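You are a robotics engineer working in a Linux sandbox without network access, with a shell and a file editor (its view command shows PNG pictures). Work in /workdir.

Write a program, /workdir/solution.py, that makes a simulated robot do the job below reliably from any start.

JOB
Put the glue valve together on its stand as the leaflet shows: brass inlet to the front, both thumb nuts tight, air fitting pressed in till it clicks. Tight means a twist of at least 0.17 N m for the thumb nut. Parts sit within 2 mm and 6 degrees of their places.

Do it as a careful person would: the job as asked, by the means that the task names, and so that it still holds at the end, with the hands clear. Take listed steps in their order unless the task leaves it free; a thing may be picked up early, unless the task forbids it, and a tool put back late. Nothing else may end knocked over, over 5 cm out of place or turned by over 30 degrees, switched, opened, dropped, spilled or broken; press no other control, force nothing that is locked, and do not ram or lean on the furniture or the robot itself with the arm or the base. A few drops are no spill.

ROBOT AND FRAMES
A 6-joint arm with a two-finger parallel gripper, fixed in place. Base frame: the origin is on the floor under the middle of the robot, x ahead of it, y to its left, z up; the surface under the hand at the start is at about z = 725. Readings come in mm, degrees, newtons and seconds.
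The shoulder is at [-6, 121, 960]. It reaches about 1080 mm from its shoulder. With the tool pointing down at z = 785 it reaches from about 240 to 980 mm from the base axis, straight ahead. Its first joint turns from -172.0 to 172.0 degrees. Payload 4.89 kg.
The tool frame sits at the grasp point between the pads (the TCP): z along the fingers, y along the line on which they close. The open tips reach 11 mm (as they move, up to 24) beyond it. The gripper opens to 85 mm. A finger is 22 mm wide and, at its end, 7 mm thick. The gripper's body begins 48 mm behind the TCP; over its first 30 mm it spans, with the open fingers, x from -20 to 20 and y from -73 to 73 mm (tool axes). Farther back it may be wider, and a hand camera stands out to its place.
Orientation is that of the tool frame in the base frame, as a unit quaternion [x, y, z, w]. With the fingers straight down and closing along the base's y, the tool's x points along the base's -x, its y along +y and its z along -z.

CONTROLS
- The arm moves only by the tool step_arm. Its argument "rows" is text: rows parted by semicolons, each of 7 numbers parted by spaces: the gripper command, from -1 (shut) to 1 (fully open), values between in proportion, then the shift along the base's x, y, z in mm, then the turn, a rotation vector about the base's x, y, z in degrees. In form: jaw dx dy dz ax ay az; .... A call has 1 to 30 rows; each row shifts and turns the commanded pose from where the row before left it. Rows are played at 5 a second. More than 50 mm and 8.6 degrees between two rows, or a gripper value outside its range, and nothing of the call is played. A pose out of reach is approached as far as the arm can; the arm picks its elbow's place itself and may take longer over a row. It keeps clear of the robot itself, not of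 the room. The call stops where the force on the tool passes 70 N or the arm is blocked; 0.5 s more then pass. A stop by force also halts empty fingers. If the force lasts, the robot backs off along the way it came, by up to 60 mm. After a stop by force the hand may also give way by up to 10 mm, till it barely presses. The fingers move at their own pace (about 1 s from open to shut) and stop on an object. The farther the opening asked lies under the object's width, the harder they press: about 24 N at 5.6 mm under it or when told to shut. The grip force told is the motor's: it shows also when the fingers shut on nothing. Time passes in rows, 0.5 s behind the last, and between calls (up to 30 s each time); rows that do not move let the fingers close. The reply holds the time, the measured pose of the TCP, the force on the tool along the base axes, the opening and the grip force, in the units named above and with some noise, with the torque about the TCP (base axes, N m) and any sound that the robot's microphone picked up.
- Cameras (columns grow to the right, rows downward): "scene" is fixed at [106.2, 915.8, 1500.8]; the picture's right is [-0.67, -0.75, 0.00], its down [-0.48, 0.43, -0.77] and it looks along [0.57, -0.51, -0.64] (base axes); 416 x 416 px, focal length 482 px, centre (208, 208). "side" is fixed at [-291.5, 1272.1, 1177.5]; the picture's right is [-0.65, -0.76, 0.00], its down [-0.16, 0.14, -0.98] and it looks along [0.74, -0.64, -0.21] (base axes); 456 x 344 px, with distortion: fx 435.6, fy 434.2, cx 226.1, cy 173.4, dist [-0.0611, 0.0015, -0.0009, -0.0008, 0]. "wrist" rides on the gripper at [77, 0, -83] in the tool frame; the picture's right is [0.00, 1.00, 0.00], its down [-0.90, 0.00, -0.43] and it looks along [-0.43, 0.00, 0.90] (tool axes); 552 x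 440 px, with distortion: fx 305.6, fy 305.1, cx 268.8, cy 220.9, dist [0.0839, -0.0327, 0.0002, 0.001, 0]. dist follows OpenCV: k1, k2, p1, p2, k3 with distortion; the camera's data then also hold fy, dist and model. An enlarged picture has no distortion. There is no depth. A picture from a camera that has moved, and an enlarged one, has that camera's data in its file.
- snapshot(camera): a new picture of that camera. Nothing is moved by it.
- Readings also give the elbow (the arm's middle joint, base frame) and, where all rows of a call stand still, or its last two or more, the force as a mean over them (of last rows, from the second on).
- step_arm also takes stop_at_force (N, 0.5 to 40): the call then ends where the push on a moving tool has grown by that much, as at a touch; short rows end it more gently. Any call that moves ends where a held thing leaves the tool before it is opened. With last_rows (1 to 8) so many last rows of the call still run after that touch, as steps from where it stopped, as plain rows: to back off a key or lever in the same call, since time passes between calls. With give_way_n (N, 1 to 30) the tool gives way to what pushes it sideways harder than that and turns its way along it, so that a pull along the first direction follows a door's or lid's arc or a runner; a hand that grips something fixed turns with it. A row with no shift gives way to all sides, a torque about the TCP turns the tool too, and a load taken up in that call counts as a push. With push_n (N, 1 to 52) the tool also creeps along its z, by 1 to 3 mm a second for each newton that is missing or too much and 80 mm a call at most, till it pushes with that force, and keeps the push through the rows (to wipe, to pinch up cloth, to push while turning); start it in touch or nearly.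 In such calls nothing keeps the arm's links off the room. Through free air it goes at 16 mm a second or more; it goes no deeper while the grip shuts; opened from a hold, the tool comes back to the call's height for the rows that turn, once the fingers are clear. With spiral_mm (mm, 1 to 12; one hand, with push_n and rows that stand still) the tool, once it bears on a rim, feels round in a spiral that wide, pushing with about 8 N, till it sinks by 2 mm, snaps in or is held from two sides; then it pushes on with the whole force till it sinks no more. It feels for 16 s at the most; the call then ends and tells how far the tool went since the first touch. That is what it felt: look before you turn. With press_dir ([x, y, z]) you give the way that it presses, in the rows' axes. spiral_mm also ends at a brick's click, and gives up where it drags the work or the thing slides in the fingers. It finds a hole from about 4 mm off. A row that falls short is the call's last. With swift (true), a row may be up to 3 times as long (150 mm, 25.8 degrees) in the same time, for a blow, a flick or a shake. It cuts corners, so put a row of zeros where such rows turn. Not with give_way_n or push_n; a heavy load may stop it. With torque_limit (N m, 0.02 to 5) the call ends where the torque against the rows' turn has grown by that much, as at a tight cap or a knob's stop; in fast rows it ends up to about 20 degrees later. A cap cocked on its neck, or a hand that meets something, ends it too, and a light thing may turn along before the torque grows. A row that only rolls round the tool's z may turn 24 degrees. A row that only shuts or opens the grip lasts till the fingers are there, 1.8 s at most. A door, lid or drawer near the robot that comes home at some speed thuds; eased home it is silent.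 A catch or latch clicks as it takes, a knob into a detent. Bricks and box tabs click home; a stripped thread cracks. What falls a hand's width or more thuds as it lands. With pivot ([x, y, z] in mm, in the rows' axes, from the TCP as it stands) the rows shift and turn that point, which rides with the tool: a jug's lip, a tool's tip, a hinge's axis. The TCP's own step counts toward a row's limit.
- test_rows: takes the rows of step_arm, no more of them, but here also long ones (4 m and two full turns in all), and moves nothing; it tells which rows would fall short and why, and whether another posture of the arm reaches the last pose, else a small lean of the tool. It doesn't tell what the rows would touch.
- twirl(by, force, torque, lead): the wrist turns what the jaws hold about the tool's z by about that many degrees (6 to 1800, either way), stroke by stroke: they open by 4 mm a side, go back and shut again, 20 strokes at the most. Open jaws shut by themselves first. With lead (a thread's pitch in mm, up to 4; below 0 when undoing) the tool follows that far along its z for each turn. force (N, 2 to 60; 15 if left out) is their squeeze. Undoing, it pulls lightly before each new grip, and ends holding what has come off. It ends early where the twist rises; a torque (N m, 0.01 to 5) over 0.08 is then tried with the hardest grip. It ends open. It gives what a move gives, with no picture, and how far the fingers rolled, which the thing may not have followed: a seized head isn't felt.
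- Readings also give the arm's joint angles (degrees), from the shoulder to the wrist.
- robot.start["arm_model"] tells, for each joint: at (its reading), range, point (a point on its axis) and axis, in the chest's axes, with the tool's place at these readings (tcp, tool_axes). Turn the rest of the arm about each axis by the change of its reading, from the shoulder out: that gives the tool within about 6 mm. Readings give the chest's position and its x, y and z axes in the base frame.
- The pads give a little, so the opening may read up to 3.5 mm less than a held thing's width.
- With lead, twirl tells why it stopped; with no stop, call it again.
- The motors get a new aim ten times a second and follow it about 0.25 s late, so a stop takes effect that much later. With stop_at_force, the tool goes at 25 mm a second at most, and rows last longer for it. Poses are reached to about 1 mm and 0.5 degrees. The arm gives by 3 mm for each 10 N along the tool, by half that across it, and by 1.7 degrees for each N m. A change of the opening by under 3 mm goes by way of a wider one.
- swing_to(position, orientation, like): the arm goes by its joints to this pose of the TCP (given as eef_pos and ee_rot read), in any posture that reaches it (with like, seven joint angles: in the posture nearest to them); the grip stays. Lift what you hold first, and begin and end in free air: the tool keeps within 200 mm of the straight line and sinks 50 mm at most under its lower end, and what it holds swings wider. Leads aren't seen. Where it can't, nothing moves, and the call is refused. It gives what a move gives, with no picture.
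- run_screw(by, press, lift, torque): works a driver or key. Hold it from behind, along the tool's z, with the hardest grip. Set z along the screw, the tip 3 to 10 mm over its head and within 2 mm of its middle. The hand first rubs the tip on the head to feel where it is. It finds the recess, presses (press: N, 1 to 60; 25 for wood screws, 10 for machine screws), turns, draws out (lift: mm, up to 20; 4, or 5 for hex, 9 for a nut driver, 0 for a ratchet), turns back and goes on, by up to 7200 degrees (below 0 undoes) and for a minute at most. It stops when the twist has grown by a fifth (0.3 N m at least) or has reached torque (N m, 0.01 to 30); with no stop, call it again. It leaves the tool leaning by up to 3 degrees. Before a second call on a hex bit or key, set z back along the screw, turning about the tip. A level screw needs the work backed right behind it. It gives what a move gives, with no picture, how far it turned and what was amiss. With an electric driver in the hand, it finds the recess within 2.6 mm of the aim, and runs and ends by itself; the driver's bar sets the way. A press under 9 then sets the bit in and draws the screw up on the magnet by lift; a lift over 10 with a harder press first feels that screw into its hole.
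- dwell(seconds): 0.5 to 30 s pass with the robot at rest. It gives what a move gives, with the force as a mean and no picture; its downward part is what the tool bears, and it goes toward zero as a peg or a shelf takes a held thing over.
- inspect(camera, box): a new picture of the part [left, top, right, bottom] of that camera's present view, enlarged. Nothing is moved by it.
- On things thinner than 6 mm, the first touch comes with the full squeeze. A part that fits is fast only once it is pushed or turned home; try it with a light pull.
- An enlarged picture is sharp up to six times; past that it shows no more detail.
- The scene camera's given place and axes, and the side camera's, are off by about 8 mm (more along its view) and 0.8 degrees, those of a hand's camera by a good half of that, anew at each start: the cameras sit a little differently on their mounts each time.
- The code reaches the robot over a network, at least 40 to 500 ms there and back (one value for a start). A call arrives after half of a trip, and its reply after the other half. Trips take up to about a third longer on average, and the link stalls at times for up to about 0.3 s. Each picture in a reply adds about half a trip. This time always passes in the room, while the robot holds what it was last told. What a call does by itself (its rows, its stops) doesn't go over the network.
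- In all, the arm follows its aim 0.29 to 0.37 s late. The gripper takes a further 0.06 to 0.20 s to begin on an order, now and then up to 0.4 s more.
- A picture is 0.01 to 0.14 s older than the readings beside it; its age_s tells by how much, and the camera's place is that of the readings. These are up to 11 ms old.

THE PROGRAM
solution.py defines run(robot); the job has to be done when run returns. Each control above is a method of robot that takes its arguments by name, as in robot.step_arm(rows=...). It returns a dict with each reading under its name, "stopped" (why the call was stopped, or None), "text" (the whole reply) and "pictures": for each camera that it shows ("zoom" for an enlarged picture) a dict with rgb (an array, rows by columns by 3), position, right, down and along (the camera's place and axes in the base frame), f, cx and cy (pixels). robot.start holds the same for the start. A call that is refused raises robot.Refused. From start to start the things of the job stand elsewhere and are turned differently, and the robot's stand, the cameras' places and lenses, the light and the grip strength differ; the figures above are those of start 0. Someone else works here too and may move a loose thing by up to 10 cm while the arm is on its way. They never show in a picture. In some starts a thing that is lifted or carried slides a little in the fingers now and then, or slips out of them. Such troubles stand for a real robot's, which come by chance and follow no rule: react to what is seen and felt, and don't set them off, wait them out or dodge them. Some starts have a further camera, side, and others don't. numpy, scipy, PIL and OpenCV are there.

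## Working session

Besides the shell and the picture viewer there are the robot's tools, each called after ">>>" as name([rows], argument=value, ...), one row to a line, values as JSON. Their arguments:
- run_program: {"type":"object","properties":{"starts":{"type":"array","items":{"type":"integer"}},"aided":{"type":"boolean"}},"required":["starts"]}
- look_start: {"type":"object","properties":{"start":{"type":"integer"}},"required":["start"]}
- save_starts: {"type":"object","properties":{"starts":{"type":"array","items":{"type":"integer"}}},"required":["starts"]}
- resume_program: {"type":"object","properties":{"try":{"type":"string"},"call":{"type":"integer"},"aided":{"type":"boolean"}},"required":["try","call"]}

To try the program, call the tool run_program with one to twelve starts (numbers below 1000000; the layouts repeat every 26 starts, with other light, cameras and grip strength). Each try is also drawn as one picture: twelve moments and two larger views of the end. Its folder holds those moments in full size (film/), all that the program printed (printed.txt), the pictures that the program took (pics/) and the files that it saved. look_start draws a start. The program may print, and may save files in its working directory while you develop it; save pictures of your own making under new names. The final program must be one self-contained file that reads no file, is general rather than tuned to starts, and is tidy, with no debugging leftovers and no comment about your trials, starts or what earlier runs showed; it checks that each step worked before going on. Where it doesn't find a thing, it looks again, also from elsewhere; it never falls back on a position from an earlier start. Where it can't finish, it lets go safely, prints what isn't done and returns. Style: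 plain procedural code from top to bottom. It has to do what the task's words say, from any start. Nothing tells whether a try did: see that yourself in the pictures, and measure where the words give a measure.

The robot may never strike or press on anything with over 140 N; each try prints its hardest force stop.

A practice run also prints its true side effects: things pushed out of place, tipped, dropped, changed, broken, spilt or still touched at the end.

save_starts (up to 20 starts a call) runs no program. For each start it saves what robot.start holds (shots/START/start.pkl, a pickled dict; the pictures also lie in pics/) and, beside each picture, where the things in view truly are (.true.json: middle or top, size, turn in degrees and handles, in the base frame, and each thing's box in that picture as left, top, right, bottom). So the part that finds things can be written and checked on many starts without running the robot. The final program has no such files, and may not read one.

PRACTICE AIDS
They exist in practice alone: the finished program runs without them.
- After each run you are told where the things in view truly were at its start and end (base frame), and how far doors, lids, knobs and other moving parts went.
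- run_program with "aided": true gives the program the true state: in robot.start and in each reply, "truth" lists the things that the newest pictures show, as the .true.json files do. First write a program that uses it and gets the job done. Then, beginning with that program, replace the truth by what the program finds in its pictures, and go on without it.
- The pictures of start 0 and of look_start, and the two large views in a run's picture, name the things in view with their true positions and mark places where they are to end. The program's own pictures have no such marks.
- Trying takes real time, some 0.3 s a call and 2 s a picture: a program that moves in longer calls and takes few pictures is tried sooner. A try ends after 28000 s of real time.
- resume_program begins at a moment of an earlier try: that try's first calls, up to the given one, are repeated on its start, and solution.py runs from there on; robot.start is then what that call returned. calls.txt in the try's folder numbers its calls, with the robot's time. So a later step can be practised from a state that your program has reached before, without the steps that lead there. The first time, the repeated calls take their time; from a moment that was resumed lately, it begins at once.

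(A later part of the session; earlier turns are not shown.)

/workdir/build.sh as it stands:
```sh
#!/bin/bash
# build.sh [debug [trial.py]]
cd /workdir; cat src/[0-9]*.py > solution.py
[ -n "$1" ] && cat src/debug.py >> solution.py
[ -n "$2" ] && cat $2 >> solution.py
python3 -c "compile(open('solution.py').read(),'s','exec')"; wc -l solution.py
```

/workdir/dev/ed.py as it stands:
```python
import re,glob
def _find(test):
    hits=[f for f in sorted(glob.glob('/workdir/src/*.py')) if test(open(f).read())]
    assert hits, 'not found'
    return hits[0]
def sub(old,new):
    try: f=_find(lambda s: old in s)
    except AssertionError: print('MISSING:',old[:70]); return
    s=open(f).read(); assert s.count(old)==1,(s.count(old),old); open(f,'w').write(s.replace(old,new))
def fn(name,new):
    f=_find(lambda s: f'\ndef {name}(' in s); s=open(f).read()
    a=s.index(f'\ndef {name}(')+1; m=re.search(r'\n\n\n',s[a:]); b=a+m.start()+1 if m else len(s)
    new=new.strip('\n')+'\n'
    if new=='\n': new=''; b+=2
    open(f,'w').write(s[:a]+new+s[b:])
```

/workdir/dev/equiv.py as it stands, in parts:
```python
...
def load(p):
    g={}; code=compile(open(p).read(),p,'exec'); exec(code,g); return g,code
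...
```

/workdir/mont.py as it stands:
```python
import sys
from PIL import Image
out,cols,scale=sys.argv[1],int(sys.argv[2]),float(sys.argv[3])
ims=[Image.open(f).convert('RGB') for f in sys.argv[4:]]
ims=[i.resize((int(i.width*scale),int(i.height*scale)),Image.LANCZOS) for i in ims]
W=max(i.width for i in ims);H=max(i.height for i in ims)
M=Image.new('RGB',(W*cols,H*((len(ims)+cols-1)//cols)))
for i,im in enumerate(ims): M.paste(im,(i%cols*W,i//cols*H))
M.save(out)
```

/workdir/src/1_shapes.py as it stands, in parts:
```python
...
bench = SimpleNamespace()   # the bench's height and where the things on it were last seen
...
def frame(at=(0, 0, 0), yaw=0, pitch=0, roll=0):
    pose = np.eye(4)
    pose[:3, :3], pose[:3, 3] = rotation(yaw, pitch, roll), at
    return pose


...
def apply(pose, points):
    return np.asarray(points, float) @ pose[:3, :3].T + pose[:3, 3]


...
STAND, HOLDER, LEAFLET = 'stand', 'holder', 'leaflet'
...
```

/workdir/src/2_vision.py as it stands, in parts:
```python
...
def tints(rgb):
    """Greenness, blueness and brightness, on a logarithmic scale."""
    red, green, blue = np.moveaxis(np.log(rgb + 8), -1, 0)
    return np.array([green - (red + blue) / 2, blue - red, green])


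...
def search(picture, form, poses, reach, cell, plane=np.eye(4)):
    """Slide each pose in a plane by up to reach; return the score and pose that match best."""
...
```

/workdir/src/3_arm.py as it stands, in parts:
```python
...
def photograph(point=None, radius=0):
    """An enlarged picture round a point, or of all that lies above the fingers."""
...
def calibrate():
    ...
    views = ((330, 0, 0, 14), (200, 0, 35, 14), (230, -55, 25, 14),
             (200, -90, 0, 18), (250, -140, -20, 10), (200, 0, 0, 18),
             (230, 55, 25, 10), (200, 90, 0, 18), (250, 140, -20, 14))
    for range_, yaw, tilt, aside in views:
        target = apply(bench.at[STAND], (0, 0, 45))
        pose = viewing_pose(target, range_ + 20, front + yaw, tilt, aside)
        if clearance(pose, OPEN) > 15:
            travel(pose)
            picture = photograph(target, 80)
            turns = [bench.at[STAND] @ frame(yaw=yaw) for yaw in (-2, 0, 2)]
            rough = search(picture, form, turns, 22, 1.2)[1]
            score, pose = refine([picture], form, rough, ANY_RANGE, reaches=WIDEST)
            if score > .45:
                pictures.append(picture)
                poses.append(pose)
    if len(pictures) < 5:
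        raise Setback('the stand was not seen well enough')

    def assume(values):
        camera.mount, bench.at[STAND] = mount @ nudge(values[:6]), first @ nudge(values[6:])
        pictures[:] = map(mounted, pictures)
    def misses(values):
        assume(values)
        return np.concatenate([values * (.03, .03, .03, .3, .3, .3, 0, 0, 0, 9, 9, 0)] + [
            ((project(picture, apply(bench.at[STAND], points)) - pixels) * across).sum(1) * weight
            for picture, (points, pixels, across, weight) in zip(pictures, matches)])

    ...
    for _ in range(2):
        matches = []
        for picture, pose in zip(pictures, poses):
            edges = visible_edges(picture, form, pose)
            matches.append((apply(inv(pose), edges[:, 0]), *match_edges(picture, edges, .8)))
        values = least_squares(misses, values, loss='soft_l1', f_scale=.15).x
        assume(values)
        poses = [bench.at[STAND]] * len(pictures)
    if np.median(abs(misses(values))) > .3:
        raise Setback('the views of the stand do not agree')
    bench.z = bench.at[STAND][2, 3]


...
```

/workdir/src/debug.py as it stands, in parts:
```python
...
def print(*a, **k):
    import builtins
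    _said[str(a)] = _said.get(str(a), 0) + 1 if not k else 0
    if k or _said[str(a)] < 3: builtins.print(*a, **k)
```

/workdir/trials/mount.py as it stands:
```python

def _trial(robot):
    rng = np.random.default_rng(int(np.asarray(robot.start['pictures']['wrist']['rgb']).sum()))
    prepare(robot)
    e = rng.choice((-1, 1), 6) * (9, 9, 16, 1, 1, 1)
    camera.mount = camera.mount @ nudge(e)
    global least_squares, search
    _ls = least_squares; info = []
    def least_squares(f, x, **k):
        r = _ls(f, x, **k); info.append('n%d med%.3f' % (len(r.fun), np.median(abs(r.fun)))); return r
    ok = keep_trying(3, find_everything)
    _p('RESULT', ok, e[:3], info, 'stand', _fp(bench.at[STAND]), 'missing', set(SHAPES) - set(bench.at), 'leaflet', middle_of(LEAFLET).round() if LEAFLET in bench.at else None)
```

```bash
cd /workdir && grep -h 'RESULT\|!!\|Error' runs/045_*/log.txt
```

```text
RESULT True [ 9 -9 16] ['n3617 med0.154', 'n3615 med0.152'] stand [669.9 439.9 724.9 | z-0.1 x-0.0 y0.0] missing set() leaflet [990. 396. 827.]
RESULT True [-9  9 16] ['n2830 med0.151', 'n2828 med0.150'] stand [719.8 440.2 725.4 | z-0.2 x0.1 y-0.0] missing set() leaflet [1050.  495.  828.]
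RESULT True [ 9  9 16] ['n3656 med0.161', 'n3638 med0.164'] stand [719.7 289.9 725.1 | z0.1 x-0.1 y-0.0] missing set() leaflet [1030.  349.  828.]
RESULT True [ -9   9 -16] ['n4062 med0.180', 'n4020 med0.176'] stand [669.9 339.9 725.4 | z0.2 x-0.1 y-0.0] missing set() leaflet [994. 329. 828.]
!! calibrate: the stand was not seen well enough #82
!! calibrate: the stand was not seen well enough #165
!! calibrate: the stand was not seen well enough #246
RESULT False [ -9  -9 -16] [] stand [657.3 403.9 725.0 | z0.6 x-0.0 y-0.0] missing {'piston needle', 'gland plate', 'glue chamber', 'first thumb nut', 'second thumb nut', 'air fitting', 'air cylinder', 'cylinder cover', 'seat plate'} leaflet [975. 366. 828.]
RESULT True [  9   9 -16] ['n4034 med0.160', 'n4034 med0.161'] stand [770.0 289.9 725.3 | z0.1 x-0.0 y-0.0] missing set() leaflet [1098.  309.  828.]
```

```bash
cd /workdir && cat > /tmp/e.py <<'EOF'
exec(open('/workdir/dev/ed.py').read())
sub("""            picture = photograph(target, 80)
            turns = [bench.at[STAND] @ frame(yaw=yaw) for yaw in (-2, 0, 2)]
            rough = search(picture, form, turns, 22, 1.2)[1]
""","""            turns = [bench.at[STAND] @ frame(yaw=yaw) for yaw in (-2, 0, 2)]
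            rough = search(photograph(target, 125), form, turns, 60, 2)[1]
            picture = photograph(apply(rough, (0, 0, 45)), 80)
""")
sub("abs(misses(values))) > .3:","abs(misses(values))) > .4:")
EOF
python3 /tmp/e.py; ./build.sh debug trials/mount.py; cat > dev/margins.py <<'EOF'
import glob,re,collections,numpy as np,sys
D=collections.defaultdict(list)
for f in [f for p in sys.argv[1:] for f in glob.glob(f'runs/{p}_*/log.txt')]:
    L=[l for l in open(f) if not l.lstrip().startswith('#')]; cur=''
    for i,l in enumerate(L):
        m=re.match(r'> advance \((.*)\)',l)
        if m: cur=m[1].split()[-1] if 'plate' not in m[1] else m[1]
        m=re.match(r'\s+refine o(\d+) #\d+ (.*) (\d) \(([\d.]+),',l)
        if m and i+1<len(L):
            n=L[i+1].split()
            if n[0] in('is_in_place','measure') and n[-1]=='True' or n[0]=='last_look': D[n[0],cur].append((float(m[4]),f[5:-8],m[1]))
        if l.startswith('  in hand'): D['in hand',cur].append((float(l.split()[-1]),f[5:-8],l.split()[2]))
for k in sorted(D):
    v=sorted(D[k]); print(k,len(v),[x[0] for x in v[:4]],'med',v[len(v)//2][0],v[0][1:])
EOF
python3 dev/margins.py '03[5-8]' '04[23]'
```

```text
1699 solution.py
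('in hand', '') 1 [0.78] med 0.78 ('036_start9', 'o3')
('in hand', 'chamber') 32 [0.71, 0.76, 0.76, 0.77] med 0.83 ('038_start111', 'o13')
('in hand', 'cover') 20 [0.72, 0.72, 0.72, 0.73] med 0.77 ('035_start25', 'o43')
('in hand', 'cylinder') 18 [0.86, 0.88, 0.88, 0.89] med 0.9 ('038_start100', 'o36')
('in hand', 'fitting') 18 [0.73, 0.76, 0.77, 0.78] med 0.8 ('035_start25', 'o59')
('in hand', 'gland plate') 29 [0.52, 0.67, 0.75, 0.77] med 0.89 ('038_start108', 'o25')
('in hand', 'needle') 27 [0.19, 0.53, 0.57, 0.59] med 0.65 ('038_start100', 'o27')
('in hand', 'nut') 39 [0.7, 0.7, 0.71, 0.75] med 0.8 ('037_start34', 'o47')
('in hand', 'seat plate') 19 [0.83, 0.83, 0.84, 0.84] med 0.86 ('037_start34', 'o3')
('is_in_place', 'chamber') 18 [0.76, 0.76, 0.79, 0.82] med 0.84 ('037_start34', '10')
('is_in_place', 'cover') 18 [0.82, 0.82, 0.83, 0.84] med 0.86 ('037_start34', '38')
('is_in_place', 'cylinder') 18 [0.87, 0.88, 0.89, 0.9] med 0.92 ('037_start34', '33')
('is_in_place', 'fitting') 18 [0.84, 0.84, 0.85, 0.86] med 0.88 ('038_start100', '68')
('is_in_place', 'gland plate') 18 [0.89, 0.9, 0.9, 0.91] med 0.93 ('038_start111', '23')
('is_in_place', 'needle') 18 [0.89, 0.9, 0.9, 0.9] med 0.91 ('038_start100', '32')
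('is_in_place', 'nut') 54 [0.77, 0.79, 0.79, 0.8] med 0.83 ('038_start100', '50')
('is_in_place', 'seat plate') 18 [0.9, 0.93, 0.93, 0.94] med 0.95 ('038_start100', '4')
('last_look', '') 1 [0.81] med 0.81 ('036_start9', '2')
('last_look', 'chamber') 37 [0.76, 0.78, 0.78, 0.79] med 0.9 ('038_start100', '7')
('last_look', 'cover') 21 [0.73, 0.75, 0.76, 0.76] med 0.8 ('035_start25', '38')
('last_look', 'cylinder') 24 [0.87, 0.88, 0.89, 0.89] med 0.91 ('035_start25', '26')
('last_look', 'fitting') 18 [0.78, 0.78, 0.79, 0.79] med 0.81 ('038_start100', '66')
('last_look', 'gland plate') 29 [0.71, 0.78, 0.79, 0.86] med 0.93 ('043_start16904', '21')
('last_look', 'needle') 32 [0.75, 0.77, 0.78, 0.78] med 0.81 ('037_start30', '37')
('last_look', 'nut') 44 [0.74, 0.75, 0.75, 0.76] med 0.78 ('038_start100', '45')
('last_look', 'seat plate') 20 [0.9, 0.91, 0.93, 0.94] med 0.97 ('038_start107', '2')
('measure', '') 1 [0.77] med 0.77 ('036_start9', '1')
('measure', 'chamber') 37 [0.81, 0.83, 0.84, 0.85] med 0.89 ('038_start108', '10')
('measure', 'cover') 22 [0.65, 0.66, 0.68, 0.69] med 0.72 ('035_start25', '34')
('measure', 'cylinder') 25 [0.87, 0.87, 0.87, 0.88] med 0.92 ('035_start25', '25')
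('measure', 'fitting') 18 [0.65, 0.74, 0.76, 0.78] med 0.79 ('038_start104', '50')
('measure', 'gland plate') 29 [0.86, 0.89, 0.9, 0.91] med 0.94 ('042_start16904', '20')
('measure', 'needle') 32 [0.36, 0.49, 0.69, 0.74] med 0.81 ('038_start100', '20')
('measure', 'nut') 46 [0.66, 0.68, 0.69, 0.71] med 0.81 ('038_start109', '53')
('measure', 'seat plate') 20 [0.49, 0.93, 0.95, 0.95] med 0.97 ('038_start111', '6')
```

>>> run_program(starts=[602449,7801], aided=true)

```text
start 602449: the program ran to its end; ended at 135 s after 101 calls; force stops 0; side effects: none; picture: runs/046_start602449/film.png
truly, at the start (base frame, mm): seat plate middle [771.0, 408.0, 730.0], turned 168.0 degrees; glue chamber middle [725.0, 584.0, 735.0], turned 132.0 degrees; gland plate middle [516.0, 836.0, 730.0], turned 112.0 degrees; air cylinder middle [752.0, 224.0, 736.0], turned 23.0 degrees; cylinder cover middle [424.0, 353.0, 730.0], turned 86.0 degrees; piston needle middle [638.0, 214.0, 734.0], turned 128.0 degrees; thumb nut middle [553.0, 757.0, 733.0], turned 18.0 degrees; thumb nut middle [520.0, 571.0, 733.0], turned 47.0 degrees; air fitting middle [710.0, 300.0, 774.0], turned 0.0 degrees
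truly, at the end (base frame, mm): seat plate middle [771.0, 408.0, 730.0], turned 168.0 degrees; glue chamber middle [725.0, 584.0, 735.0], turned 132.0 degrees; gland plate middle [516.0, 836.0, 730.0], turned 112.0 degrees; air cylinder middle [752.0, 224.0, 736.0], turned 23.0 degrees; cylinder cover middle [424.0, 353.0, 730.0], turned 86.0 degrees; piston needle middle [638.0, 214.0, 734.0], turned 128.0 degrees; thumb nut middle [553.0, 757.0, 733.0], turned 18.0 degrees; thumb nut middle [520.0, 571.0, 733.0], turned 47.0 degrees; air fitting middle [710.0, 300.0, 774.0], turned 0.0 degrees; leaflet middle [933.0, 395.0, 858.0], turned -88.0 degrees

start 7801: the program ran to its end; ended at 131 s after 98 calls; force stops 0; side effects: none; picture: runs/046_start7801/film.png
truly, at the start (base frame, mm): seat plate middle [869.0, 263.0, 730.0], turned 166.0 degrees; glue chamber middle [543.0, 370.0, 735.0], turned 102.0 degrees; gland plate middle [795.0, 654.0, 730.0], turned 65.0 degrees; air cylinder middle [851.0, 56.0, 736.0], turned -44.0 degrees; cylinder cover middle [797.0, 413.0, 730.0], turned -106.0 degrees; piston needle middle [897.0, 367.0, 734.0], turned 71.0 degrees; thumb nut middle [609.0, 560.0, 733.0], turned -164.0 degrees; thumb nut middle [692.0, 484.0, 733.0], turned 156.0 degrees; air fitting middle [810.0, 150.0, 774.0], turned 0.0 degrees
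truly, at the end (base frame, mm): seat plate middle [869.0, 263.0, 730.0], turned 166.0 degrees; glue chamber middle [543.0, 370.0, 735.0], turned 102.0 degrees; gland plate middle [795.0, 654.0, 730.0], turned 65.0 degrees; air cylinder middle [851.0, 56.0, 736.0], turned -44.0 degrees; cylinder cover middle [797.0, 413.0, 730.0], turned -106.0 degrees; piston needle middle [897.0, 367.0, 734.0], turned 71.0 degrees; thumb nut middle [609.0, 560.0, 733.0], turned -164.0 degrees; thumb nut middle [692.0, 484.0, 733.0], turned 156.0 degrees; air fitting middle [810.0, 150.0, 774.0], turned 0.0 degrees; leaflet middle [1041.0, 302.0, 858.0], turned -91.0 degrees
```

```bash
cd /workdir && grep -h 'RESULT\|!!\|Error' runs/046_*/log.txt
```

```text
RESULT True [ -9  -9 -16] ['n3664 med0.172', 'n3664 med0.166'] stand [670.1 440.2 725.0 | z0.0 x0.0 y-0.0] missing set() leaflet [990. 396. 828.]
RESULT True [  9   9 -16] ['n4036 med0.142', 'n4033 med0.141'] stand [769.9 289.8 725.0 | z-0.1 x-0.0 y0.1] missing set() leaflet [1098.  309.  828.]
```

>>> save_starts(starts=[3000,3001,3002,3003,3004,3005,3006,3007,3008,3009,3010,3011,3012,3013,3014,3015,3016,3017,3018,3019])

```text
shots/3000: start.pkl, pics/000_scene.true.json, pics/000_wrist.true.json, pics/000_side.true.json
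shots/3001: start.pkl, pics/000_scene.true.json, pics/000_wrist.true.json, pics/000_side.true.json
shots/3002: start.pkl, pics/000_scene.true.json, pics/000_wrist.true.json, pics/000_side.true.json
shots/3003: start.pkl, pics/000_scene.true.json, pics/000_wrist.true.json, pics/000_side.true.json
shots/3004: start.pkl, pics/000_scene.true.json, pics/000_wrist.true.json, pics/000_side.true.json
shots/3005: start.pkl, pics/000_scene.true.json, pics/000_wrist.true.json, pics/000_side.true.json
shots/3006: start.pkl, pics/000_scene.true.json, pics/000_wrist.true.json, pics/000_side.true.json
shots/3007: start.pkl, pics/000_scene.true.json, pics/000_wrist.true.json, pics/000_side.true.json
shots/3008: start.pkl, pics/000_scene.true.json, pics/000_wrist.true.json, pics/000_side.true.json
shots/3009: start.pkl, pics/000_scene.true.json, pics/000_wrist.true.json, pics/000_side.true.json
shots/3010: start.pkl, pics/000_scene.true.json, pics/000_wrist.true.json, pics/000_side.true.json
shots/3011: start.pkl, pics/000_scene.true.json, pics/000_wrist.true.json, pics/000_side.true.json
shots/3012: start.pkl, pics/000_scene.true.json, pics/000_wrist.true.json, pics/000_side.true.json
shots/3013: start.pkl, pics/000_scene.true.json, pics/000_wrist.true.json, pics/000_side.true.json
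shots/3014: start.pkl, pics/000_scene.true.json, pics/000_wrist.true.json, pics/000_side.true.json
shots/3015: start.pkl, pics/000_scene.true.json, pics/000_wrist.true.json, pics/000_side.true.json
shots/3016: start.pkl, pics/000_scene.true.json, pics/000_wrist.true.json, pics/000_side.true.json
shots/3017: start.pkl, pics/000_scene.true.json, pics/000_wrist.true.json, pics/000_side.true.json
shots/3018: start.pkl, pics/000_scene.true.json, pics/000_wrist.true.json, pics/000_side.true.json
shots/3019: start.pkl, pics/000_scene.true.json, pics/000_wrist.true.json, pics/000_side.true.json
```

>>> save_starts(starts=[3020,3021,3022,3023,3024,3025,3026,3027,3028,3029,3030,3031,3032,3033,3034,3035,3036,3037,3038,3039])

```text
shots/3020: start.pkl, pics/000_scene.true.json, pics/000_wrist.true.json, pics/000_side.true.json
shots/3021: start.pkl, pics/000_scene.true.json, pics/000_wrist.true.json, pics/000_side.true.json
shots/3022: start.pkl, pics/000_scene.true.json, pics/000_wrist.true.json, pics/000_side.true.json
shots/3023: start.pkl, pics/000_scene.true.json, pics/000_wrist.true.json, pics/000_side.true.json
shots/3024: start.pkl, pics/000_scene.true.json, pics/000_wrist.true.json, pics/000_side.true.json
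shots/3025: start.pkl, pics/000_scene.true.json, pics/000_wrist.true.json, pics/000_side.true.json
shots/3026: start.pkl, pics/000_scene.true.json, pics/000_wrist.true.json, pics/000_side.true.json
shots/3027: start.pkl, pics/000_scene.true.json, pics/000_wrist.true.json, pics/000_side.true.json
shots/3028: start.pkl, pics/000_scene.true.json, pics/000_wrist.true.json, pics/000_side.true.json
shots/3029: start.pkl, pics/000_scene.true.json, pics/000_wrist.true.json, pics/000_side.true.json
shots/3030: start.pkl, pics/000_scene.true.json, pics/000_wrist.true.json, pics/000_side.true.json
shots/3031: start.pkl, pics/000_scene.true.json, pics/000_wrist.true.json, pics/000_side.true.json
shots/3032: start.pkl, pics/000_scene.true.json, pics/000_wrist.true.json, pics/000_side.true.json
shots/3033: start.pkl, pics/000_scene.true.json, pics/000_wrist.true.json, pics/000_side.true.json
shots/3034: start.pkl, pics/000_scene.true.json, pics/000_wrist.true.json, pics/000_side.true.json
shots/3035: start.pkl, pics/000_scene.true.json, pics/000_wrist.true.json, pics/000_side.true.json
shots/3036: start.pkl, pics/000_scene.true.json, pics/000_wrist.true.json, pics/000_side.true.json
shots/3037: start.pkl, pics/000_scene.true.json, pics/000_wrist.true.json, pics/000_side.true.json
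shots/3038: start.pkl, pics/000_scene.true.json, pics/000_wrist.true.json, pics/000_side.true.json
shots/3039: start.pkl, pics/000_scene.true.json, pics/000_wrist.true.json, pics/000_side.true.json
```

>>> save_starts(starts=[3040,3041,3042,3043,3044,3045,3046,3047,3048,3049,3050,3051,3052,3053,3054,3055,3056,3057,3058,3059])

```text
shots/3040: start.pkl, pics/000_scene.true.json, pics/000_wrist.true.json, pics/000_side.true.json
shots/3041: start.pkl, pics/000_scene.true.json, pics/000_wrist.true.json, pics/000_side.true.json
shots/3042: start.pkl, pics/000_scene.true.json, pics/000_wrist.true.json, pics/000_side.true.json
shots/3043: start.pkl, pics/000_scene.true.json, pics/000_wrist.true.json, pics/000_side.true.json
shots/3044: start.pkl, pics/000_scene.true.json, pics/000_wrist.true.json, pics/000_side.true.json
shots/3045: start.pkl, pics/000_scene.true.json, pics/000_wrist.true.json, pics/000_side.true.json
shots/3046: start.pkl, pics/000_scene.true.json, pics/000_wrist.true.json, pics/000_side.true.json
shots/3047: start.pkl, pics/000_scene.true.json, pics/000_wrist.true.json, pics/000_side.true.json
shots/3048: start.pkl, pics/000_scene.true.json, pics/000_wrist.true.json, pics/000_side.true.json
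shots/3049: start.pkl, pics/000_scene.true.json, pics/000_wrist.true.json, pics/000_side.true.json
shots/3050: start.pkl, pics/000_scene.true.json, pics/000_wrist.true.json, pics/000_side.true.json
shots/3051: start.pkl, pics/000_scene.true.json, pics/000_wrist.true.json, pics/000_side.true.json
shots/3052: start.pkl, pics/000_scene.true.json, pics/000_wrist.true.json, pics/000_side.true.json
shots/3053: start.pkl, pics/000_scene.true.json, pics/000_wrist.true.json, pics/000_side.true.json
shots/3054: start.pkl, pics/000_scene.true.json, pics/000_wrist.true.json, pics/000_side.true.json
shots/3055: start.pkl, pics/000_scene.true.json, pics/000_wrist.true.json, pics/000_side.true.json
shots/3056: start.pkl, pics/000_scene.true.json, pics/000_wrist.true.json, pics/000_side.true.json
shots/3057: start.pkl, pics/000_scene.true.json, pics/000_wrist.true.json, pics/000_side.true.json
shots/3058: start.pkl, pics/000_scene.true.json, pics/000_wrist.true.json, pics/000_side.true.json
shots/3059: start.pkl, pics/000_scene.true.json, pics/000_wrist.true.json, pics/000_side.true.json
```

>>> save_starts(starts=[3060,3061,3062,3063,3064,3065,3066,3067,3068,3069,3070,3071,3072,3073,3074,3075,3076,3077,3078,3079])

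```text
shots/3060: start.pkl, pics/000_scene.true.json, pics/000_wrist.true.json, pics/000_side.true.json
shots/3061: start.pkl, pics/000_scene.true.json, pics/000_wrist.true.json, pics/000_side.true.json
shots/3062: start.pkl, pics/000_scene.true.json, pics/000_wrist.true.json, pics/000_side.true.json
shots/3063: start.pkl, pics/000_scene.true.json, pics/000_wrist.true.json, pics/000_side.true.json
shots/3064: start.pkl, pics/000_scene.true.json, pics/000_wrist.true.json, pics/000_side.true.json
shots/3065: start.pkl, pics/000_scene.true.json, pics/000_wrist.true.json, pics/000_side.true.json
shots/3066: start.pkl, pics/000_scene.true.json, pics/000_wrist.true.json, pics/000_side.true.json
shots/3067: start.pkl, pics/000_scene.true.json, pics/000_wrist.true.json, pics/000_side.true.json
shots/3068: start.pkl, pics/000_scene.true.json, pics/000_wrist.true.json, pics/000_side.true.json
shots/3069: start.pkl, pics/000_scene.true.json, pics/000_wrist.true.json, pics/000_side.true.json
shots/3070: start.pkl, pics/000_scene.true.json, pics/000_wrist.true.json, pics/000_side.true.json
shots/3071: start.pkl, pics/000_scene.true.json, pics/000_wrist.true.json, pics/000_side.true.json
shots/3072: start.pkl, pics/000_scene.true.json, pics/000_wrist.true.json, pics/000_side.true.json
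shots/3073: start.pkl, pics/000_scene.true.json, pics/000_wrist.true.json, pics/000_side.true.json
shots/3074: start.pkl, pics/000_scene.true.json, pics/000_wrist.true.json, pics/000_side.true.json
shots/3075: start.pkl, pics/000_scene.true.json, pics/000_wrist.true.json, pics/000_side.true.json
shots/3076: start.pkl, pics/000_scene.true.json, pics/000_wrist.true.json, pics/000_side.true.json
shots/3077: start.pkl, pics/000_scene.true.json, pics/000_wrist.true.json, pics/000_side.true.json
shots/3078: start.pkl, pics/000_scene.true.json, pics/000_wrist.true.json, pics/000_side.true.json
shots/3079: start.pkl, pics/000_scene.true.json, pics/000_wrist.true.json, pics/000_side.true.json
```

>>> save_starts(starts=[3080,3081,3082,3083,3084,3085,3086,3087,3088,3089,3090,3091,3092,3093,3094,3095,3096,3097,3098,3099])

```text
shots/3080: start.pkl, pics/000_scene.true.json, pics/000_wrist.true.json, pics/000_side.true.json
shots/3081: start.pkl, pics/000_scene.true.json, pics/000_wrist.true.json, pics/000_side.true.json
shots/3082: start.pkl, pics/000_scene.true.json, pics/000_wrist.true.json, pics/000_side.true.json
shots/3083: start.pkl, pics/000_scene.true.json, pics/000_wrist.true.json, pics/000_side.true.json
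shots/3084: start.pkl, pics/000_scene.true.json, pics/000_wrist.true.json, pics/000_side.true.json
shots/3085: start.pkl, pics/000_scene.true.json, pics/000_wrist.true.json, pics/000_side.true.json
shots/3086: start.pkl, pics/000_scene.true.json, pics/000_wrist.true.json, pics/000_side.true.json
shots/3087: start.pkl, pics/000_scene.true.json, pics/000_wrist.true.json, pics/000_side.true.json
shots/3088: start.pkl, pics/000_scene.true.json, pics/000_wrist.true.json, pics/000_side.true.json
shots/3089: start.pkl, pics/000_scene.true.json, pics/000_wrist.true.json, pics/000_side.true.json
shots/3090: start.pkl, pics/000_scene.true.json, pics/000_wrist.true.json, pics/000_side.true.json
shots/3091: start.pkl, pics/000_scene.true.json, pics/000_wrist.true.json, pics/000_side.true.json
shots/3092: start.pkl, pics/000_scene.true.json, pics/000_wrist.true.json, pics/000_side.true.json
shots/3093: start.pkl, pics/000_scene.true.json, pics/000_wrist.true.json, pics/000_side.true.json
shots/3094: start.pkl, pics/000_scene.true.json, pics/000_wrist.true.json, pics/000_side.true.json
shots/3095: start.pkl, pics/000_scene.true.json, pics/000_wrist.true.json, pics/000_side.true.json
shots/3096: start.pkl, pics/000_scene.true.json, pics/000_wrist.true.json, pics/000_side.true.json
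shots/3097: start.pkl, pics/000_scene.true.json, pics/000_wrist.true.json, pics/000_side.true.json
shots/3098: start.pkl, pics/000_scene.true.json, pics/000_wrist.true.json, pics/000_side.true.json
shots/3099: start.pkl, pics/000_scene.true.json, pics/000_wrist.true.json, pics/000_side.true.json
```

```bash
cd /workdir && ./build.sh && cat > dev/extremes.py <<'EOF'
exec(open('/workdir/dev/lib.py').read())
def stats(rgb):
    rgb=np.asarray(rgb,np.float32); t=tints(cv2.GaussianBlur(rgb,(0,0),1.5)); m=t[0]>=np.percentile(t[0],60)
    hp=(rgb-cv2.GaussianBlur(rgb,(0,0),1.5))[...,1]; g=rgb[...,1]
    e=lambda s:np.percentile(np.hypot(*np.gradient(cv2.GaussianBlur(g,(0,0),s))),99.5)
    return [*np.median(t[:,m],axis=1),np.median(abs(hp[m]))*1.48,e(.3)/e(2)]
S={}
for f in glob.glob('shots/30??/start.pkl'):
    d=pickle.load(open(f,'rb')); S[int(f[6:10])]=stats(d['pictures']['wrist']['rgb'])+[d['pictures']['wrist']['f'],*d['chest position'],*d['eef_pos']]
R=np.array([stats(Image.open(f).convert('RGB')) for k in ('038','039','040','041','044') for f in glob.glob(f'runs/{k}_*/pics/000_wrist.png')])
K=np.array(list(S));A=np.array(list(S.values()))
for i,n in enumerate('green blue light grain sharp f cx cy cz ex ey ez'.split()):
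    print(n,'min %.3f (%d) max %.3f (%d)'%(A[:,i].min(),K[A[:,i].argmin()],A[:,i].max(),K[A[:,i].argmax()]),'| run so far %.3f %.3f'%(R[:,i].min(),R[:,i].max()) if i<5 else '')
EOF
python3 dev/extremes.py
```

```text
1597 solution.py
green min 0.148 (3014) max 0.216 (3057) | run so far 0.166 0.228
blue min -0.354 (3014) max 0.188 (3051) | run so far -0.180 0.081
light min 4.464 (3080) max 5.048 (3007) | run so far 4.260 5.037
grain min 0.698 (3035) max 1.042 (3072) | run so far 0.697 0.965
sharp min 1.652 (3033) max 3.144 (3071) | run so far 1.808 3.283
f min 305.600 (3068) max 305.600 (3068) 
cx min -0.200 (3055) max 0.200 (3041) 
cy min -0.300 (3019) max 0.300 (3066) 
cz min 959.700 (3029) max 960.200 (3054) 
ex min 90.200 (3072) max 638.100 (3047) 
ey min -199.700 (3000) max 569.900 (3082) 
ez min 1014.700 (3078) max 1122.300 (3053) 
```

>>> run_program(starts=[7801,3014,3051,3080,3007,3072,3033,3047,3000,3082,3053,3057])

```text
start 7801: the program ran to its end; ended at 1193 s after 468 calls; force stops 0; side effects: none; picture: runs/052_start7801/film.png
truly, at the start (base frame, mm): seat plate middle [869.0, 263.0, 730.0], turned 166.0 degrees; glue chamber middle [543.0, 370.0, 735.0], turned 102.0 degrees; gland plate middle [795.0, 654.0, 730.0], turned 65.0 degrees; air cylinder middle [851.0, 56.0, 736.0], turned -44.0 degrees; cylinder cover middle [797.0, 413.0, 730.0], turned -106.0 degrees; piston needle middle [897.0, 367.0, 734.0], turned 71.0 degrees; thumb nut middle [609.0, 560.0, 733.0], turned -164.0 degrees; thumb nut middle [692.0, 484.0, 733.0], turned 156.0 degrees; air fitting middle [810.0, 150.0, 774.0], turned 0.0 degrees
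truly, at the end (base frame, mm): seat plate middle [770.0, 291.0, 766.0], turned 90.0 degrees; glue chamber middle [761.0, 290.0, 781.0], turned -90.0 degrees; gland plate middle [770.0, 291.0, 796.0], turned 90.0 degrees; air cylinder middle [770.0, 289.0, 812.0], turned 90.0 degrees; cylinder cover middle [771.0, 291.0, 828.0], turned 90.0 degrees; piston needle middle [770.0, 290.0, 791.0], turned 154.0 degrees; thumb nut middle [770.0, 264.0, 841.0], turned 147.0 degrees; thumb nut middle [770.0, 316.0, 841.0], turned 113.0 degrees; air fitting middle [771.0, 291.0, 842.0], turned 83.0 degrees; leaflet middle [1041.0, 302.0, 858.0], turned -91.0 degrees
The valve is put together.

start 3014: the program ran to its end; ended at 1173 s after 430 calls; force stops 0; side effects: none; picture: runs/052_start3014/film.png
truly, at the start (base frame, mm): seat plate middle [678.0, 690.0, 730.0], turned -19.0 degrees; glue chamber middle [792.0, 403.0, 735.0], turned -48.0 degrees; gland plate middle [727.0, 182.0, 730.0], turned 41.0 degrees; air cylinder middle [995.0, 19.0, 736.0], turned 176.0 degrees; cylinder cover middle [751.0, 63.0, 730.0], turned -22.0 degrees; piston needle middle [883.0, 60.0, 734.0], turned -31.0 degrees; thumb nut middle [622.0, 507.0, 733.0], turned 7.0 degrees; thumb nut middle [755.0, 520.0, 733.0], turned -140.0 degrees; air fitting middle [860.0, 150.0, 774.0], turned 0.0 degrees
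truly, at the end (base frame, mm): seat plate middle [819.0, 290.0, 766.0], turned 90.0 degrees; glue chamber middle [811.0, 290.0, 781.0], turned -90.0 degrees; gland plate middle [820.0, 291.0, 796.0], turned 90.0 degrees; air cylinder middle [820.0, 290.0, 812.0], turned -90.0 degrees; cylinder cover middle [820.0, 289.0, 828.0], turned 90.0 degrees; piston needle middle [820.0, 290.0, 791.0], turned -178.0 degrees; thumb nut middle [820.0, 264.0, 841.0], turned -32.0 degrees; thumb nut middle [820.0, 316.0, 841.0], turned 179.0 degrees; air fitting middle [820.0, 289.0, 842.0], turned 101.0 degrees; leaflet middle [1059.0, 390.0, 858.0], turned -94.0 degrees
Setback: the seat plate left the fingers.
The valve is put together.

start 3051: the program ran to its end; ended at 1020 s after 425 calls; force stops 0; side effects: none; picture: runs/052_start3051/film.png
truly, at the start (base frame, mm): seat plate middle [554.0, 184.0, 730.0], turned 162.0 degrees; glue chamber middle [714.0, 561.0, 735.0], turned 165.0 degrees; gland plate middle [613.0, 407.0, 730.0], turned -92.0 degrees; air cylinder middle [509.0, -32.0, 736.0], turned 105.0 degrees; cylinder cover middle [773.0, 160.0, 730.0], turned 82.0 degrees; piston needle middle [631.0, -13.0, 734.0], turned 70.0 degrees; thumb nut middle [622.0, 585.0, 733.0], turned 11.0 degrees; thumb nut middle [539.0, 512.0, 733.0], turned 14.0 degrees; air fitting middle [710.0, 150.0, 774.0], turned 0.0 degrees
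truly, at the end (base frame, mm): seat plate middle [671.0, 290.0, 766.0], turned -90.0 degrees; glue chamber middle [661.0, 291.0, 781.0], turned -90.0 degrees; gland plate middle [670.0, 291.0, 796.0], turned -90.0 degrees; air cylinder middle [670.0, 290.0, 812.0], turned -90.0 degrees; cylinder cover middle [671.0, 290.0, 828.0], turned 90.0 degrees; piston needle middle [671.0, 290.0, 791.0], turned 168.0 degrees; thumb nut middle [670.0, 264.0, 841.0], turned -40.0 degrees; thumb nut middle [670.0, 316.0, 841.0], turned -51.0 degrees; air fitting middle [671.0, 290.0, 842.0], turned 90.0 degrees; leaflet middle [914.0, 320.0, 858.0], turned -89.0 degrees
The valve is put together.

start 3080: the program ran to its end; ended at 1279 s after 563 calls; force stops 0; side effects: none; picture: runs/052_start3080/film.png
truly, at the start (base frame, mm): seat plate middle [653.0, 313.0, 730.0], turned -61.0 degrees; glue chamber middle [739.0, 488.0, 735.0], turned -2.0 degrees; gland plate middle [752.0, 626.0, 730.0], turned -178.0 degrees; air cylinder middle [862.0, 285.0, 736.0], turned -59.0 degrees; cylinder cover middle [619.0, 192.0, 730.0], turned 172.0 degrees; piston needle middle [824.0, 126.0, 734.0], turned 32.0 degrees; thumb nut middle [587.0, 634.0, 733.0], turned 92.0 degrees; thumb nut middle [669.0, 577.0, 733.0], turned 49.0 degrees; air fitting middle [810.0, 200.0, 774.0], turned 0.0 degrees
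truly, at the end (base frame, mm): seat plate middle [770.0, 339.0, 766.0], turned 90.0 degrees; glue chamber middle [762.0, 340.0, 781.0], turned -90.0 degrees; gland plate middle [771.0, 340.0, 796.0], turned -90.0 degrees; air cylinder middle [771.0, 339.0, 812.0], turned 90.0 degrees; cylinder cover middle [770.0, 339.0, 828.0], turned -90.0 degrees; piston needle middle [771.0, 340.0, 791.0], turned -178.0 degrees; thumb nut middle [770.0, 314.0, 841.0], turned 35.0 degrees; thumb nut middle [770.0, 366.0, 841.0], turned -118.0 degrees; air fitting middle [770.0, 339.0, 842.0], turned 90.0 degrees; leaflet middle [1042.0, 296.0, 858.0], turned -89.0 degrees
Setback: the air cylinder has moved.
Setback: the cylinder cover left the fingers.
Setback: the first thumb nut left the fingers.
Setback: the first thumb nut left the fingers.
The valve is put together.

start 3007: the program ran to its end; ended at 1436 s after 634 calls; force stops 0; side effects: none; picture: runs/052_start3007/film.png
truly, at the start (base frame, mm): seat plate middle [658.0, 322.0, 730.0], turned -85.0 degrees; glue chamber middle [918.0, 376.0, 735.0], turned 137.0 degrees; gland plate middle [666.0, 499.0, 730.0], turned 41.0 degrees; air cylinder middle [921.0, 186.0, 736.0], turned 50.0 degrees; cylinder cover middle [708.0, 155.0, 730.0], turned 167.0 degrees; piston needle middle [816.0, 468.0, 751.0], turned 158.0 degrees; thumb nut middle [893.0, 618.0, 733.0], turned 177.0 degrees; thumb nut middle [679.0, 580.0, 733.0], turned 122.0 degrees; air fitting middle [860.0, 250.0, 774.0], turned 0.0 degrees
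truly, at the end (base frame, mm): seat plate middle [820.0, 391.0, 766.0], turned -90.0 degrees; glue chamber middle [811.0, 391.0, 781.0], turned -90.0 degrees; gland plate middle [820.0, 391.0, 796.0], turned 90.0 degrees; air cylinder middle [820.0, 391.0, 812.0], turned -90.0 degrees; cylinder cover middle [820.0, 390.0, 828.0], turned -90.0 degrees; piston needle middle [820.0, 390.0, 791.0], turned -125.0 degrees; thumb nut middle [820.0, 364.0, 841.0], turned 148.0 degrees; thumb nut middle [820.0, 416.0, 841.0], turned 74.0 degrees; air fitting middle [820.0, 390.0, 842.0], turned 75.0 degrees; leaflet middle [1091.0, 403.0, 858.0], turned -89.0 degrees
Setback: the air cylinder left the fingers.
Setback: the cylinder cover left the fingers.
Setback: the second thumb nut left the fingers.
Setback: the second thumb nut did not slide into its place.
The valve is put together.

start 3072: the program ran to its end; ended at 1164 s after 476 calls; force stops 0; side effects: none; picture: runs/052_start3072/film.png
truly, at the start (base frame, mm): seat plate middle [592.0, 549.0, 730.0], turned 119.0 degrees; glue chamber middle [751.0, 674.0, 735.0], turned 81.0 degrees; gland plate middle [727.0, 806.0, 730.0], turned 0.0 degrees; air cylinder middle [762.0, 110.0, 736.0], turned 170.0 degrees; cylinder cover middle [609.0, 431.0, 730.0], turned -44.0 degrees; piston needle middle [832.0, 251.0, 734.0], turned 45.0 degrees; thumb nut middle [625.0, 676.0, 733.0], turned 21.0 degrees; thumb nut middle [730.0, 543.0, 733.0], turned -36.0 degrees; air fitting middle [810.0, 300.0, 774.0], turned 0.0 degrees
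truly, at the end (base frame, mm): seat plate middle [771.0, 440.0, 766.0], turned 90.0 degrees; glue chamber middle [761.0, 440.0, 781.0], turned -90.0 degrees; gland plate middle [770.0, 441.0, 796.0], turned 90.0 degrees; air cylinder middle [770.0, 440.0, 812.0], turned -90.0 degrees; cylinder cover middle [770.0, 439.0, 828.0], turned 90.0 degrees; piston needle middle [770.0, 440.0, 791.0], turned 167.0 degrees; thumb nut middle [770.0, 466.0, 841.0], turned -30.0 degrees; thumb nut middle [770.0, 414.0, 841.0], turned -118.0 degrees; air fitting middle [770.0, 439.0, 842.0], turned 75.0 degrees; leaflet middle [959.0, 566.0, 858.0], turned -80.0 degrees
Setback: the gland plate touched down too early.
The valve is put together.

start 3033: the program ran to its end; ended at 1199 s after 502 calls; force stops 0; side effects: none; picture: runs/052_start3033/film.png
truly, at the start (base frame, mm): seat plate middle [658.0, 322.0, 730.0], turned -85.0 degrees; glue chamber middle [918.0, 376.0, 735.0], turned 137.0 degrees; gland plate middle [666.0, 499.0, 730.0], turned 41.0 degrees; air cylinder middle [921.0, 186.0, 736.0], turned 50.0 degrees; cylinder cover middle [708.0, 155.0, 730.0], turned 167.0 degrees; piston needle middle [816.0, 468.0, 751.0], turned 158.0 degrees; thumb nut middle [893.0, 618.0, 733.0], turned 177.0 degrees; thumb nut middle [679.0, 580.0, 733.0], turned 122.0 degrees; air fitting middle [860.0, 250.0, 774.0], turned 0.0 degrees
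truly, at the end (base frame, mm): seat plate middle [821.0, 391.0, 766.0], turned -90.0 degrees; glue chamber middle [811.0, 389.0, 781.0], turned -90.0 degrees; gland plate middle [820.0, 390.0, 796.0], turned 90.0 degrees; air cylinder middle [821.0, 390.0, 812.0], turned 90.0 degrees; cylinder cover middle [820.0, 390.0, 828.0], turned -90.0 degrees; piston needle middle [820.0, 390.0, 791.0], turned -125.0 degrees; thumb nut middle [820.0, 364.0, 841.0], turned 135.0 degrees; thumb nut middle [820.0, 416.0, 841.0], turned 71.0 degrees; air fitting middle [820.0, 390.0, 842.0], turned 75.0 degrees; leaflet middle [1091.0, 403.0, 858.0], turned -89.0 degrees
The valve is put together.

start 3047: the program ran to its end; ended at 1185 s after 454 calls; force stops 0; side effects: none; picture: runs/052_start3047/film.png
truly, at the start (base frame, mm): seat plate middle [766.0, 567.0, 730.0], turned -140.0 degrees; glue chamber middle [464.0, 695.0, 735.0], turned -141.0 degrees; gland plate middle [631.0, 530.0, 730.0], turned -59.0 degrees; air cylinder middle [742.0, 179.0, 736.0], turned -20.0 degrees; cylinder cover middle [580.0, 397.0, 730.0], turned -1.0 degrees; piston needle middle [502.0, 167.0, 734.0], turned -157.0 degrees; thumb nut middle [587.0, 757.0, 733.0], turned -84.0 degrees; thumb nut middle [729.0, 664.0, 733.0], turned 44.0 degrees; air fitting middle [760.0, 300.0, 774.0], turned 0.0 degrees
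truly, at the end (base frame, mm): seat plate middle [720.0, 441.0, 766.0], turned -90.0 degrees; glue chamber middle [711.0, 440.0, 781.0], turned -90.0 degrees; gland plate middle [720.0, 441.0, 796.0], turned -90.0 degrees; air cylinder middle [720.0, 441.0, 812.0], turned 90.0 degrees; cylinder cover middle [720.0, 441.0, 828.0], turned 90.0 degrees; piston needle middle [720.0, 440.0, 791.0], turned 178.0 degrees; thumb nut middle [720.0, 414.0, 841.0], turned -134.0 degrees; thumb nut middle [720.0, 466.0, 841.0], turned 1.0 degrees; air fitting middle [720.0, 441.0, 842.0], turned 75.0 degrees; leaflet middle [989.0, 440.0, 858.0], turned -90.0 degrees
The valve is put together.

start 3000: the program ran to its end; ended at 1129 s after 477 calls; force stops 0; side effects: none; picture: runs/052_start3000/film.png
truly, at the start (base frame, mm): seat plate middle [829.0, 394.0, 730.0], turned -13.0 degrees; glue chamber middle [921.0, 537.0, 735.0], turned 57.0 degrees; gland plate middle [534.0, 430.0, 730.0], turned 72.0 degrees; air cylinder middle [666.0, -74.0, 736.0], turned -31.0 degrees; cylinder cover middle [655.0, 106.0, 730.0], turned 80.0 degrees; piston needle middle [793.0, 323.0, 734.0], turned -6.0 degrees; thumb nut middle [744.0, 530.0, 733.0], turned 36.0 degrees; thumb nut middle [821.0, 481.0, 733.0], turned 3.0 degrees; air fitting middle [860.0, 100.0, 774.0], turned 0.0 degrees
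truly, at the end (base frame, mm): seat plate middle [820.0, 241.0, 766.0], turned 90.0 degrees; glue chamber middle [811.0, 239.0, 781.0], turned -90.0 degrees; gland plate middle [820.0, 240.0, 796.0], turned 90.0 degrees; air cylinder middle [820.0, 240.0, 812.0], turned 90.0 degrees; cylinder cover middle [820.0, 240.0, 828.0], turned 90.0 degrees; piston needle middle [820.0, 240.0, 791.0], turned 160.0 degrees; thumb nut middle [820.0, 214.0, 841.0], turned -20.0 degrees; thumb nut middle [820.0, 266.0, 841.0], turned -30.0 degrees; air fitting middle [820.0, 240.0, 842.0], turned 90.0 degrees; leaflet middle [1047.0, 186.0, 858.0], turned -78.0 degrees
Setback: the fingers did not close on the cylinder cover.
The valve is put together.

start 3082: the program ran to its end; ended at 1173 s after 495 calls; force stops 0; side effects: none; picture: runs/052_start3082/film.png
truly, at the start (base frame, mm): seat plate middle [523.0, 482.0, 730.0], turned -138.0 degrees; glue chamber middle [749.0, 576.0, 735.0], turned -113.0 degrees; gland plate middle [671.0, 559.0, 730.0], turned -94.0 degrees; air cylinder middle [441.0, 356.0, 736.0], turned -8.0 degrees; cylinder cover middle [781.0, 272.0, 730.0], turned -29.0 degrees; piston needle middle [781.0, 142.0, 734.0], turned -72.0 degrees; thumb nut middle [592.0, 633.0, 733.0], turned -38.0 degrees; thumb nut middle [541.0, 590.0, 733.0], turned -33.0 degrees; air fitting middle [710.0, 200.0, 774.0], turned 0.0 degrees
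truly, at the end (base frame, mm): seat plate middle [671.0, 340.0, 766.0], turned -90.0 degrees; glue chamber middle [662.0, 341.0, 781.0], turned -90.0 degrees; gland plate middle [671.0, 341.0, 796.0], turned -90.0 degrees; air cylinder middle [671.0, 341.0, 812.0], turned 90.0 degrees; cylinder cover middle [670.0, 341.0, 828.0], turned -90.0 degrees; piston needle middle [670.0, 340.0, 791.0], turned 169.0 degrees; thumb nut middle [670.0, 314.0, 841.0], turned -101.0 degrees; thumb nut middle [670.0, 366.0, 841.0], turned -88.0 degrees; air fitting middle [670.0, 341.0, 842.0], turned 86.0 degrees; leaflet middle [940.0, 327.0, 858.0], turned -91.0 degrees
Setback: the gland plate left the fingers.
Setback: the gland plate left the fingers.
Setback: the piston needle left the fingers.
The valve is put together.

start 3053: the program ran to its end; ended at 1128 s after 493 calls; force stops 0; side effects: none; picture: runs/052_start3053/film.png
truly, at the start (base frame, mm): seat plate middle [603.0, 407.0, 730.0], turned 139.0 degrees; glue chamber middle [579.0, 732.0, 735.0], turned -88.0 degrees; gland plate middle [844.0, 385.0, 730.0], turned 97.0 degrees; air cylinder middle [657.0, 272.0, 736.0], turned -43.0 degrees; cylinder cover middle [777.0, 145.0, 730.0], turned -34.0 degrees; piston needle middle [859.0, 21.0, 734.0], turned -35.0 degrees; thumb nut middle [826.0, 531.0, 733.0], turned -12.0 degrees; thumb nut middle [788.0, 472.0, 733.0], turned -17.0 degrees; air fitting middle [810.0, 250.0, 774.0], turned 0.0 degrees
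truly, at the end (base frame, mm): seat plate middle [770.0, 390.0, 766.0], turned -90.0 degrees; glue chamber middle [761.0, 389.0, 781.0], turned -90.0 degrees; gland plate middle [770.0, 389.0, 796.0], turned 90.0 degrees; air cylinder middle [770.0, 391.0, 812.0], turned 90.0 degrees; cylinder cover middle [771.0, 390.0, 828.0], turned 90.0 degrees; piston needle middle [770.0, 390.0, 791.0], turned -179.0 degrees; thumb nut middle [770.0, 364.0, 841.0], turned -74.0 degrees; thumb nut middle [770.0, 416.0, 841.0], turned 26.0 degrees; air fitting middle [771.0, 390.0, 842.0], turned 75.0 degrees; leaflet middle [1032.0, 381.0, 858.0], turned -89.0 degrees
Setback: the gland plate left the fingers.
Setback: the second thumb nut left the fingers.
The valve is put together.

start 3057: the program ran to its end; ended at 1038 s after 422 calls; force stops 0; side effects: none; picture: runs/052_start3057/film.png
truly, at the start (base frame, mm): seat plate middle [774.0, 441.0, 730.0], turned 102.0 degrees; glue chamber middle [567.0, 344.0, 735.0], turned -129.0 degrees; gland plate middle [657.0, 690.0, 730.0], turned 106.0 degrees; air cylinder middle [619.0, 220.0, 736.0], turned -178.0 degrees; cylinder cover middle [801.0, 279.0, 730.0], turned -77.0 degrees; piston needle middle [615.0, 141.0, 734.0], turned 170.0 degrees; thumb nut middle [587.0, 484.0, 733.0], turned -28.0 degrees; thumb nut middle [655.0, 474.0, 733.0], turned 75.0 degrees; air fitting middle [760.0, 150.0, 774.0], turned 0.0 degrees
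truly, at the end (base frame, mm): seat plate middle [721.0, 290.0, 766.0], turned 90.0 degrees; glue chamber middle [712.0, 291.0, 781.0], turned -90.0 degrees; gland plate middle [720.0, 290.0, 796.0], turned 90.0 degrees; air cylinder middle [719.0, 289.0, 812.0], turned -90.0 degrees; cylinder cover middle [721.0, 289.0, 828.0], turned -90.0 degrees; piston needle middle [720.0, 290.0, 791.0], turned -180.0 degrees; thumb nut middle [720.0, 316.0, 841.0], turned -81.0 degrees; thumb nut middle [720.0, 264.0, 841.0], turned 40.0 degrees; air fitting middle [721.0, 289.0, 842.0], turned 86.0 degrees; leaflet middle [973.0, 354.0, 858.0], turned -93.0 degrees
The valve is put together.
```

```bash
cd /workdir && cp solution.py bak/solution_052.py; rm -rf bak/src_f; cp -r src bak/src_f; A=runs/052_start3007/pics; F=$(ls $A/*zoom.png | tail -35 | head -30); echo $F | sed "s#$A/##g; s/_zoom.png//g"; python3 mont.py pics/a.png 6 .36 $F
```

```text
492 495 499 502 505 508 511 514 517 520 523 526 529 532 536 539 543 552 572 575 579 583 595 598 602 606 616 627 651 661
```

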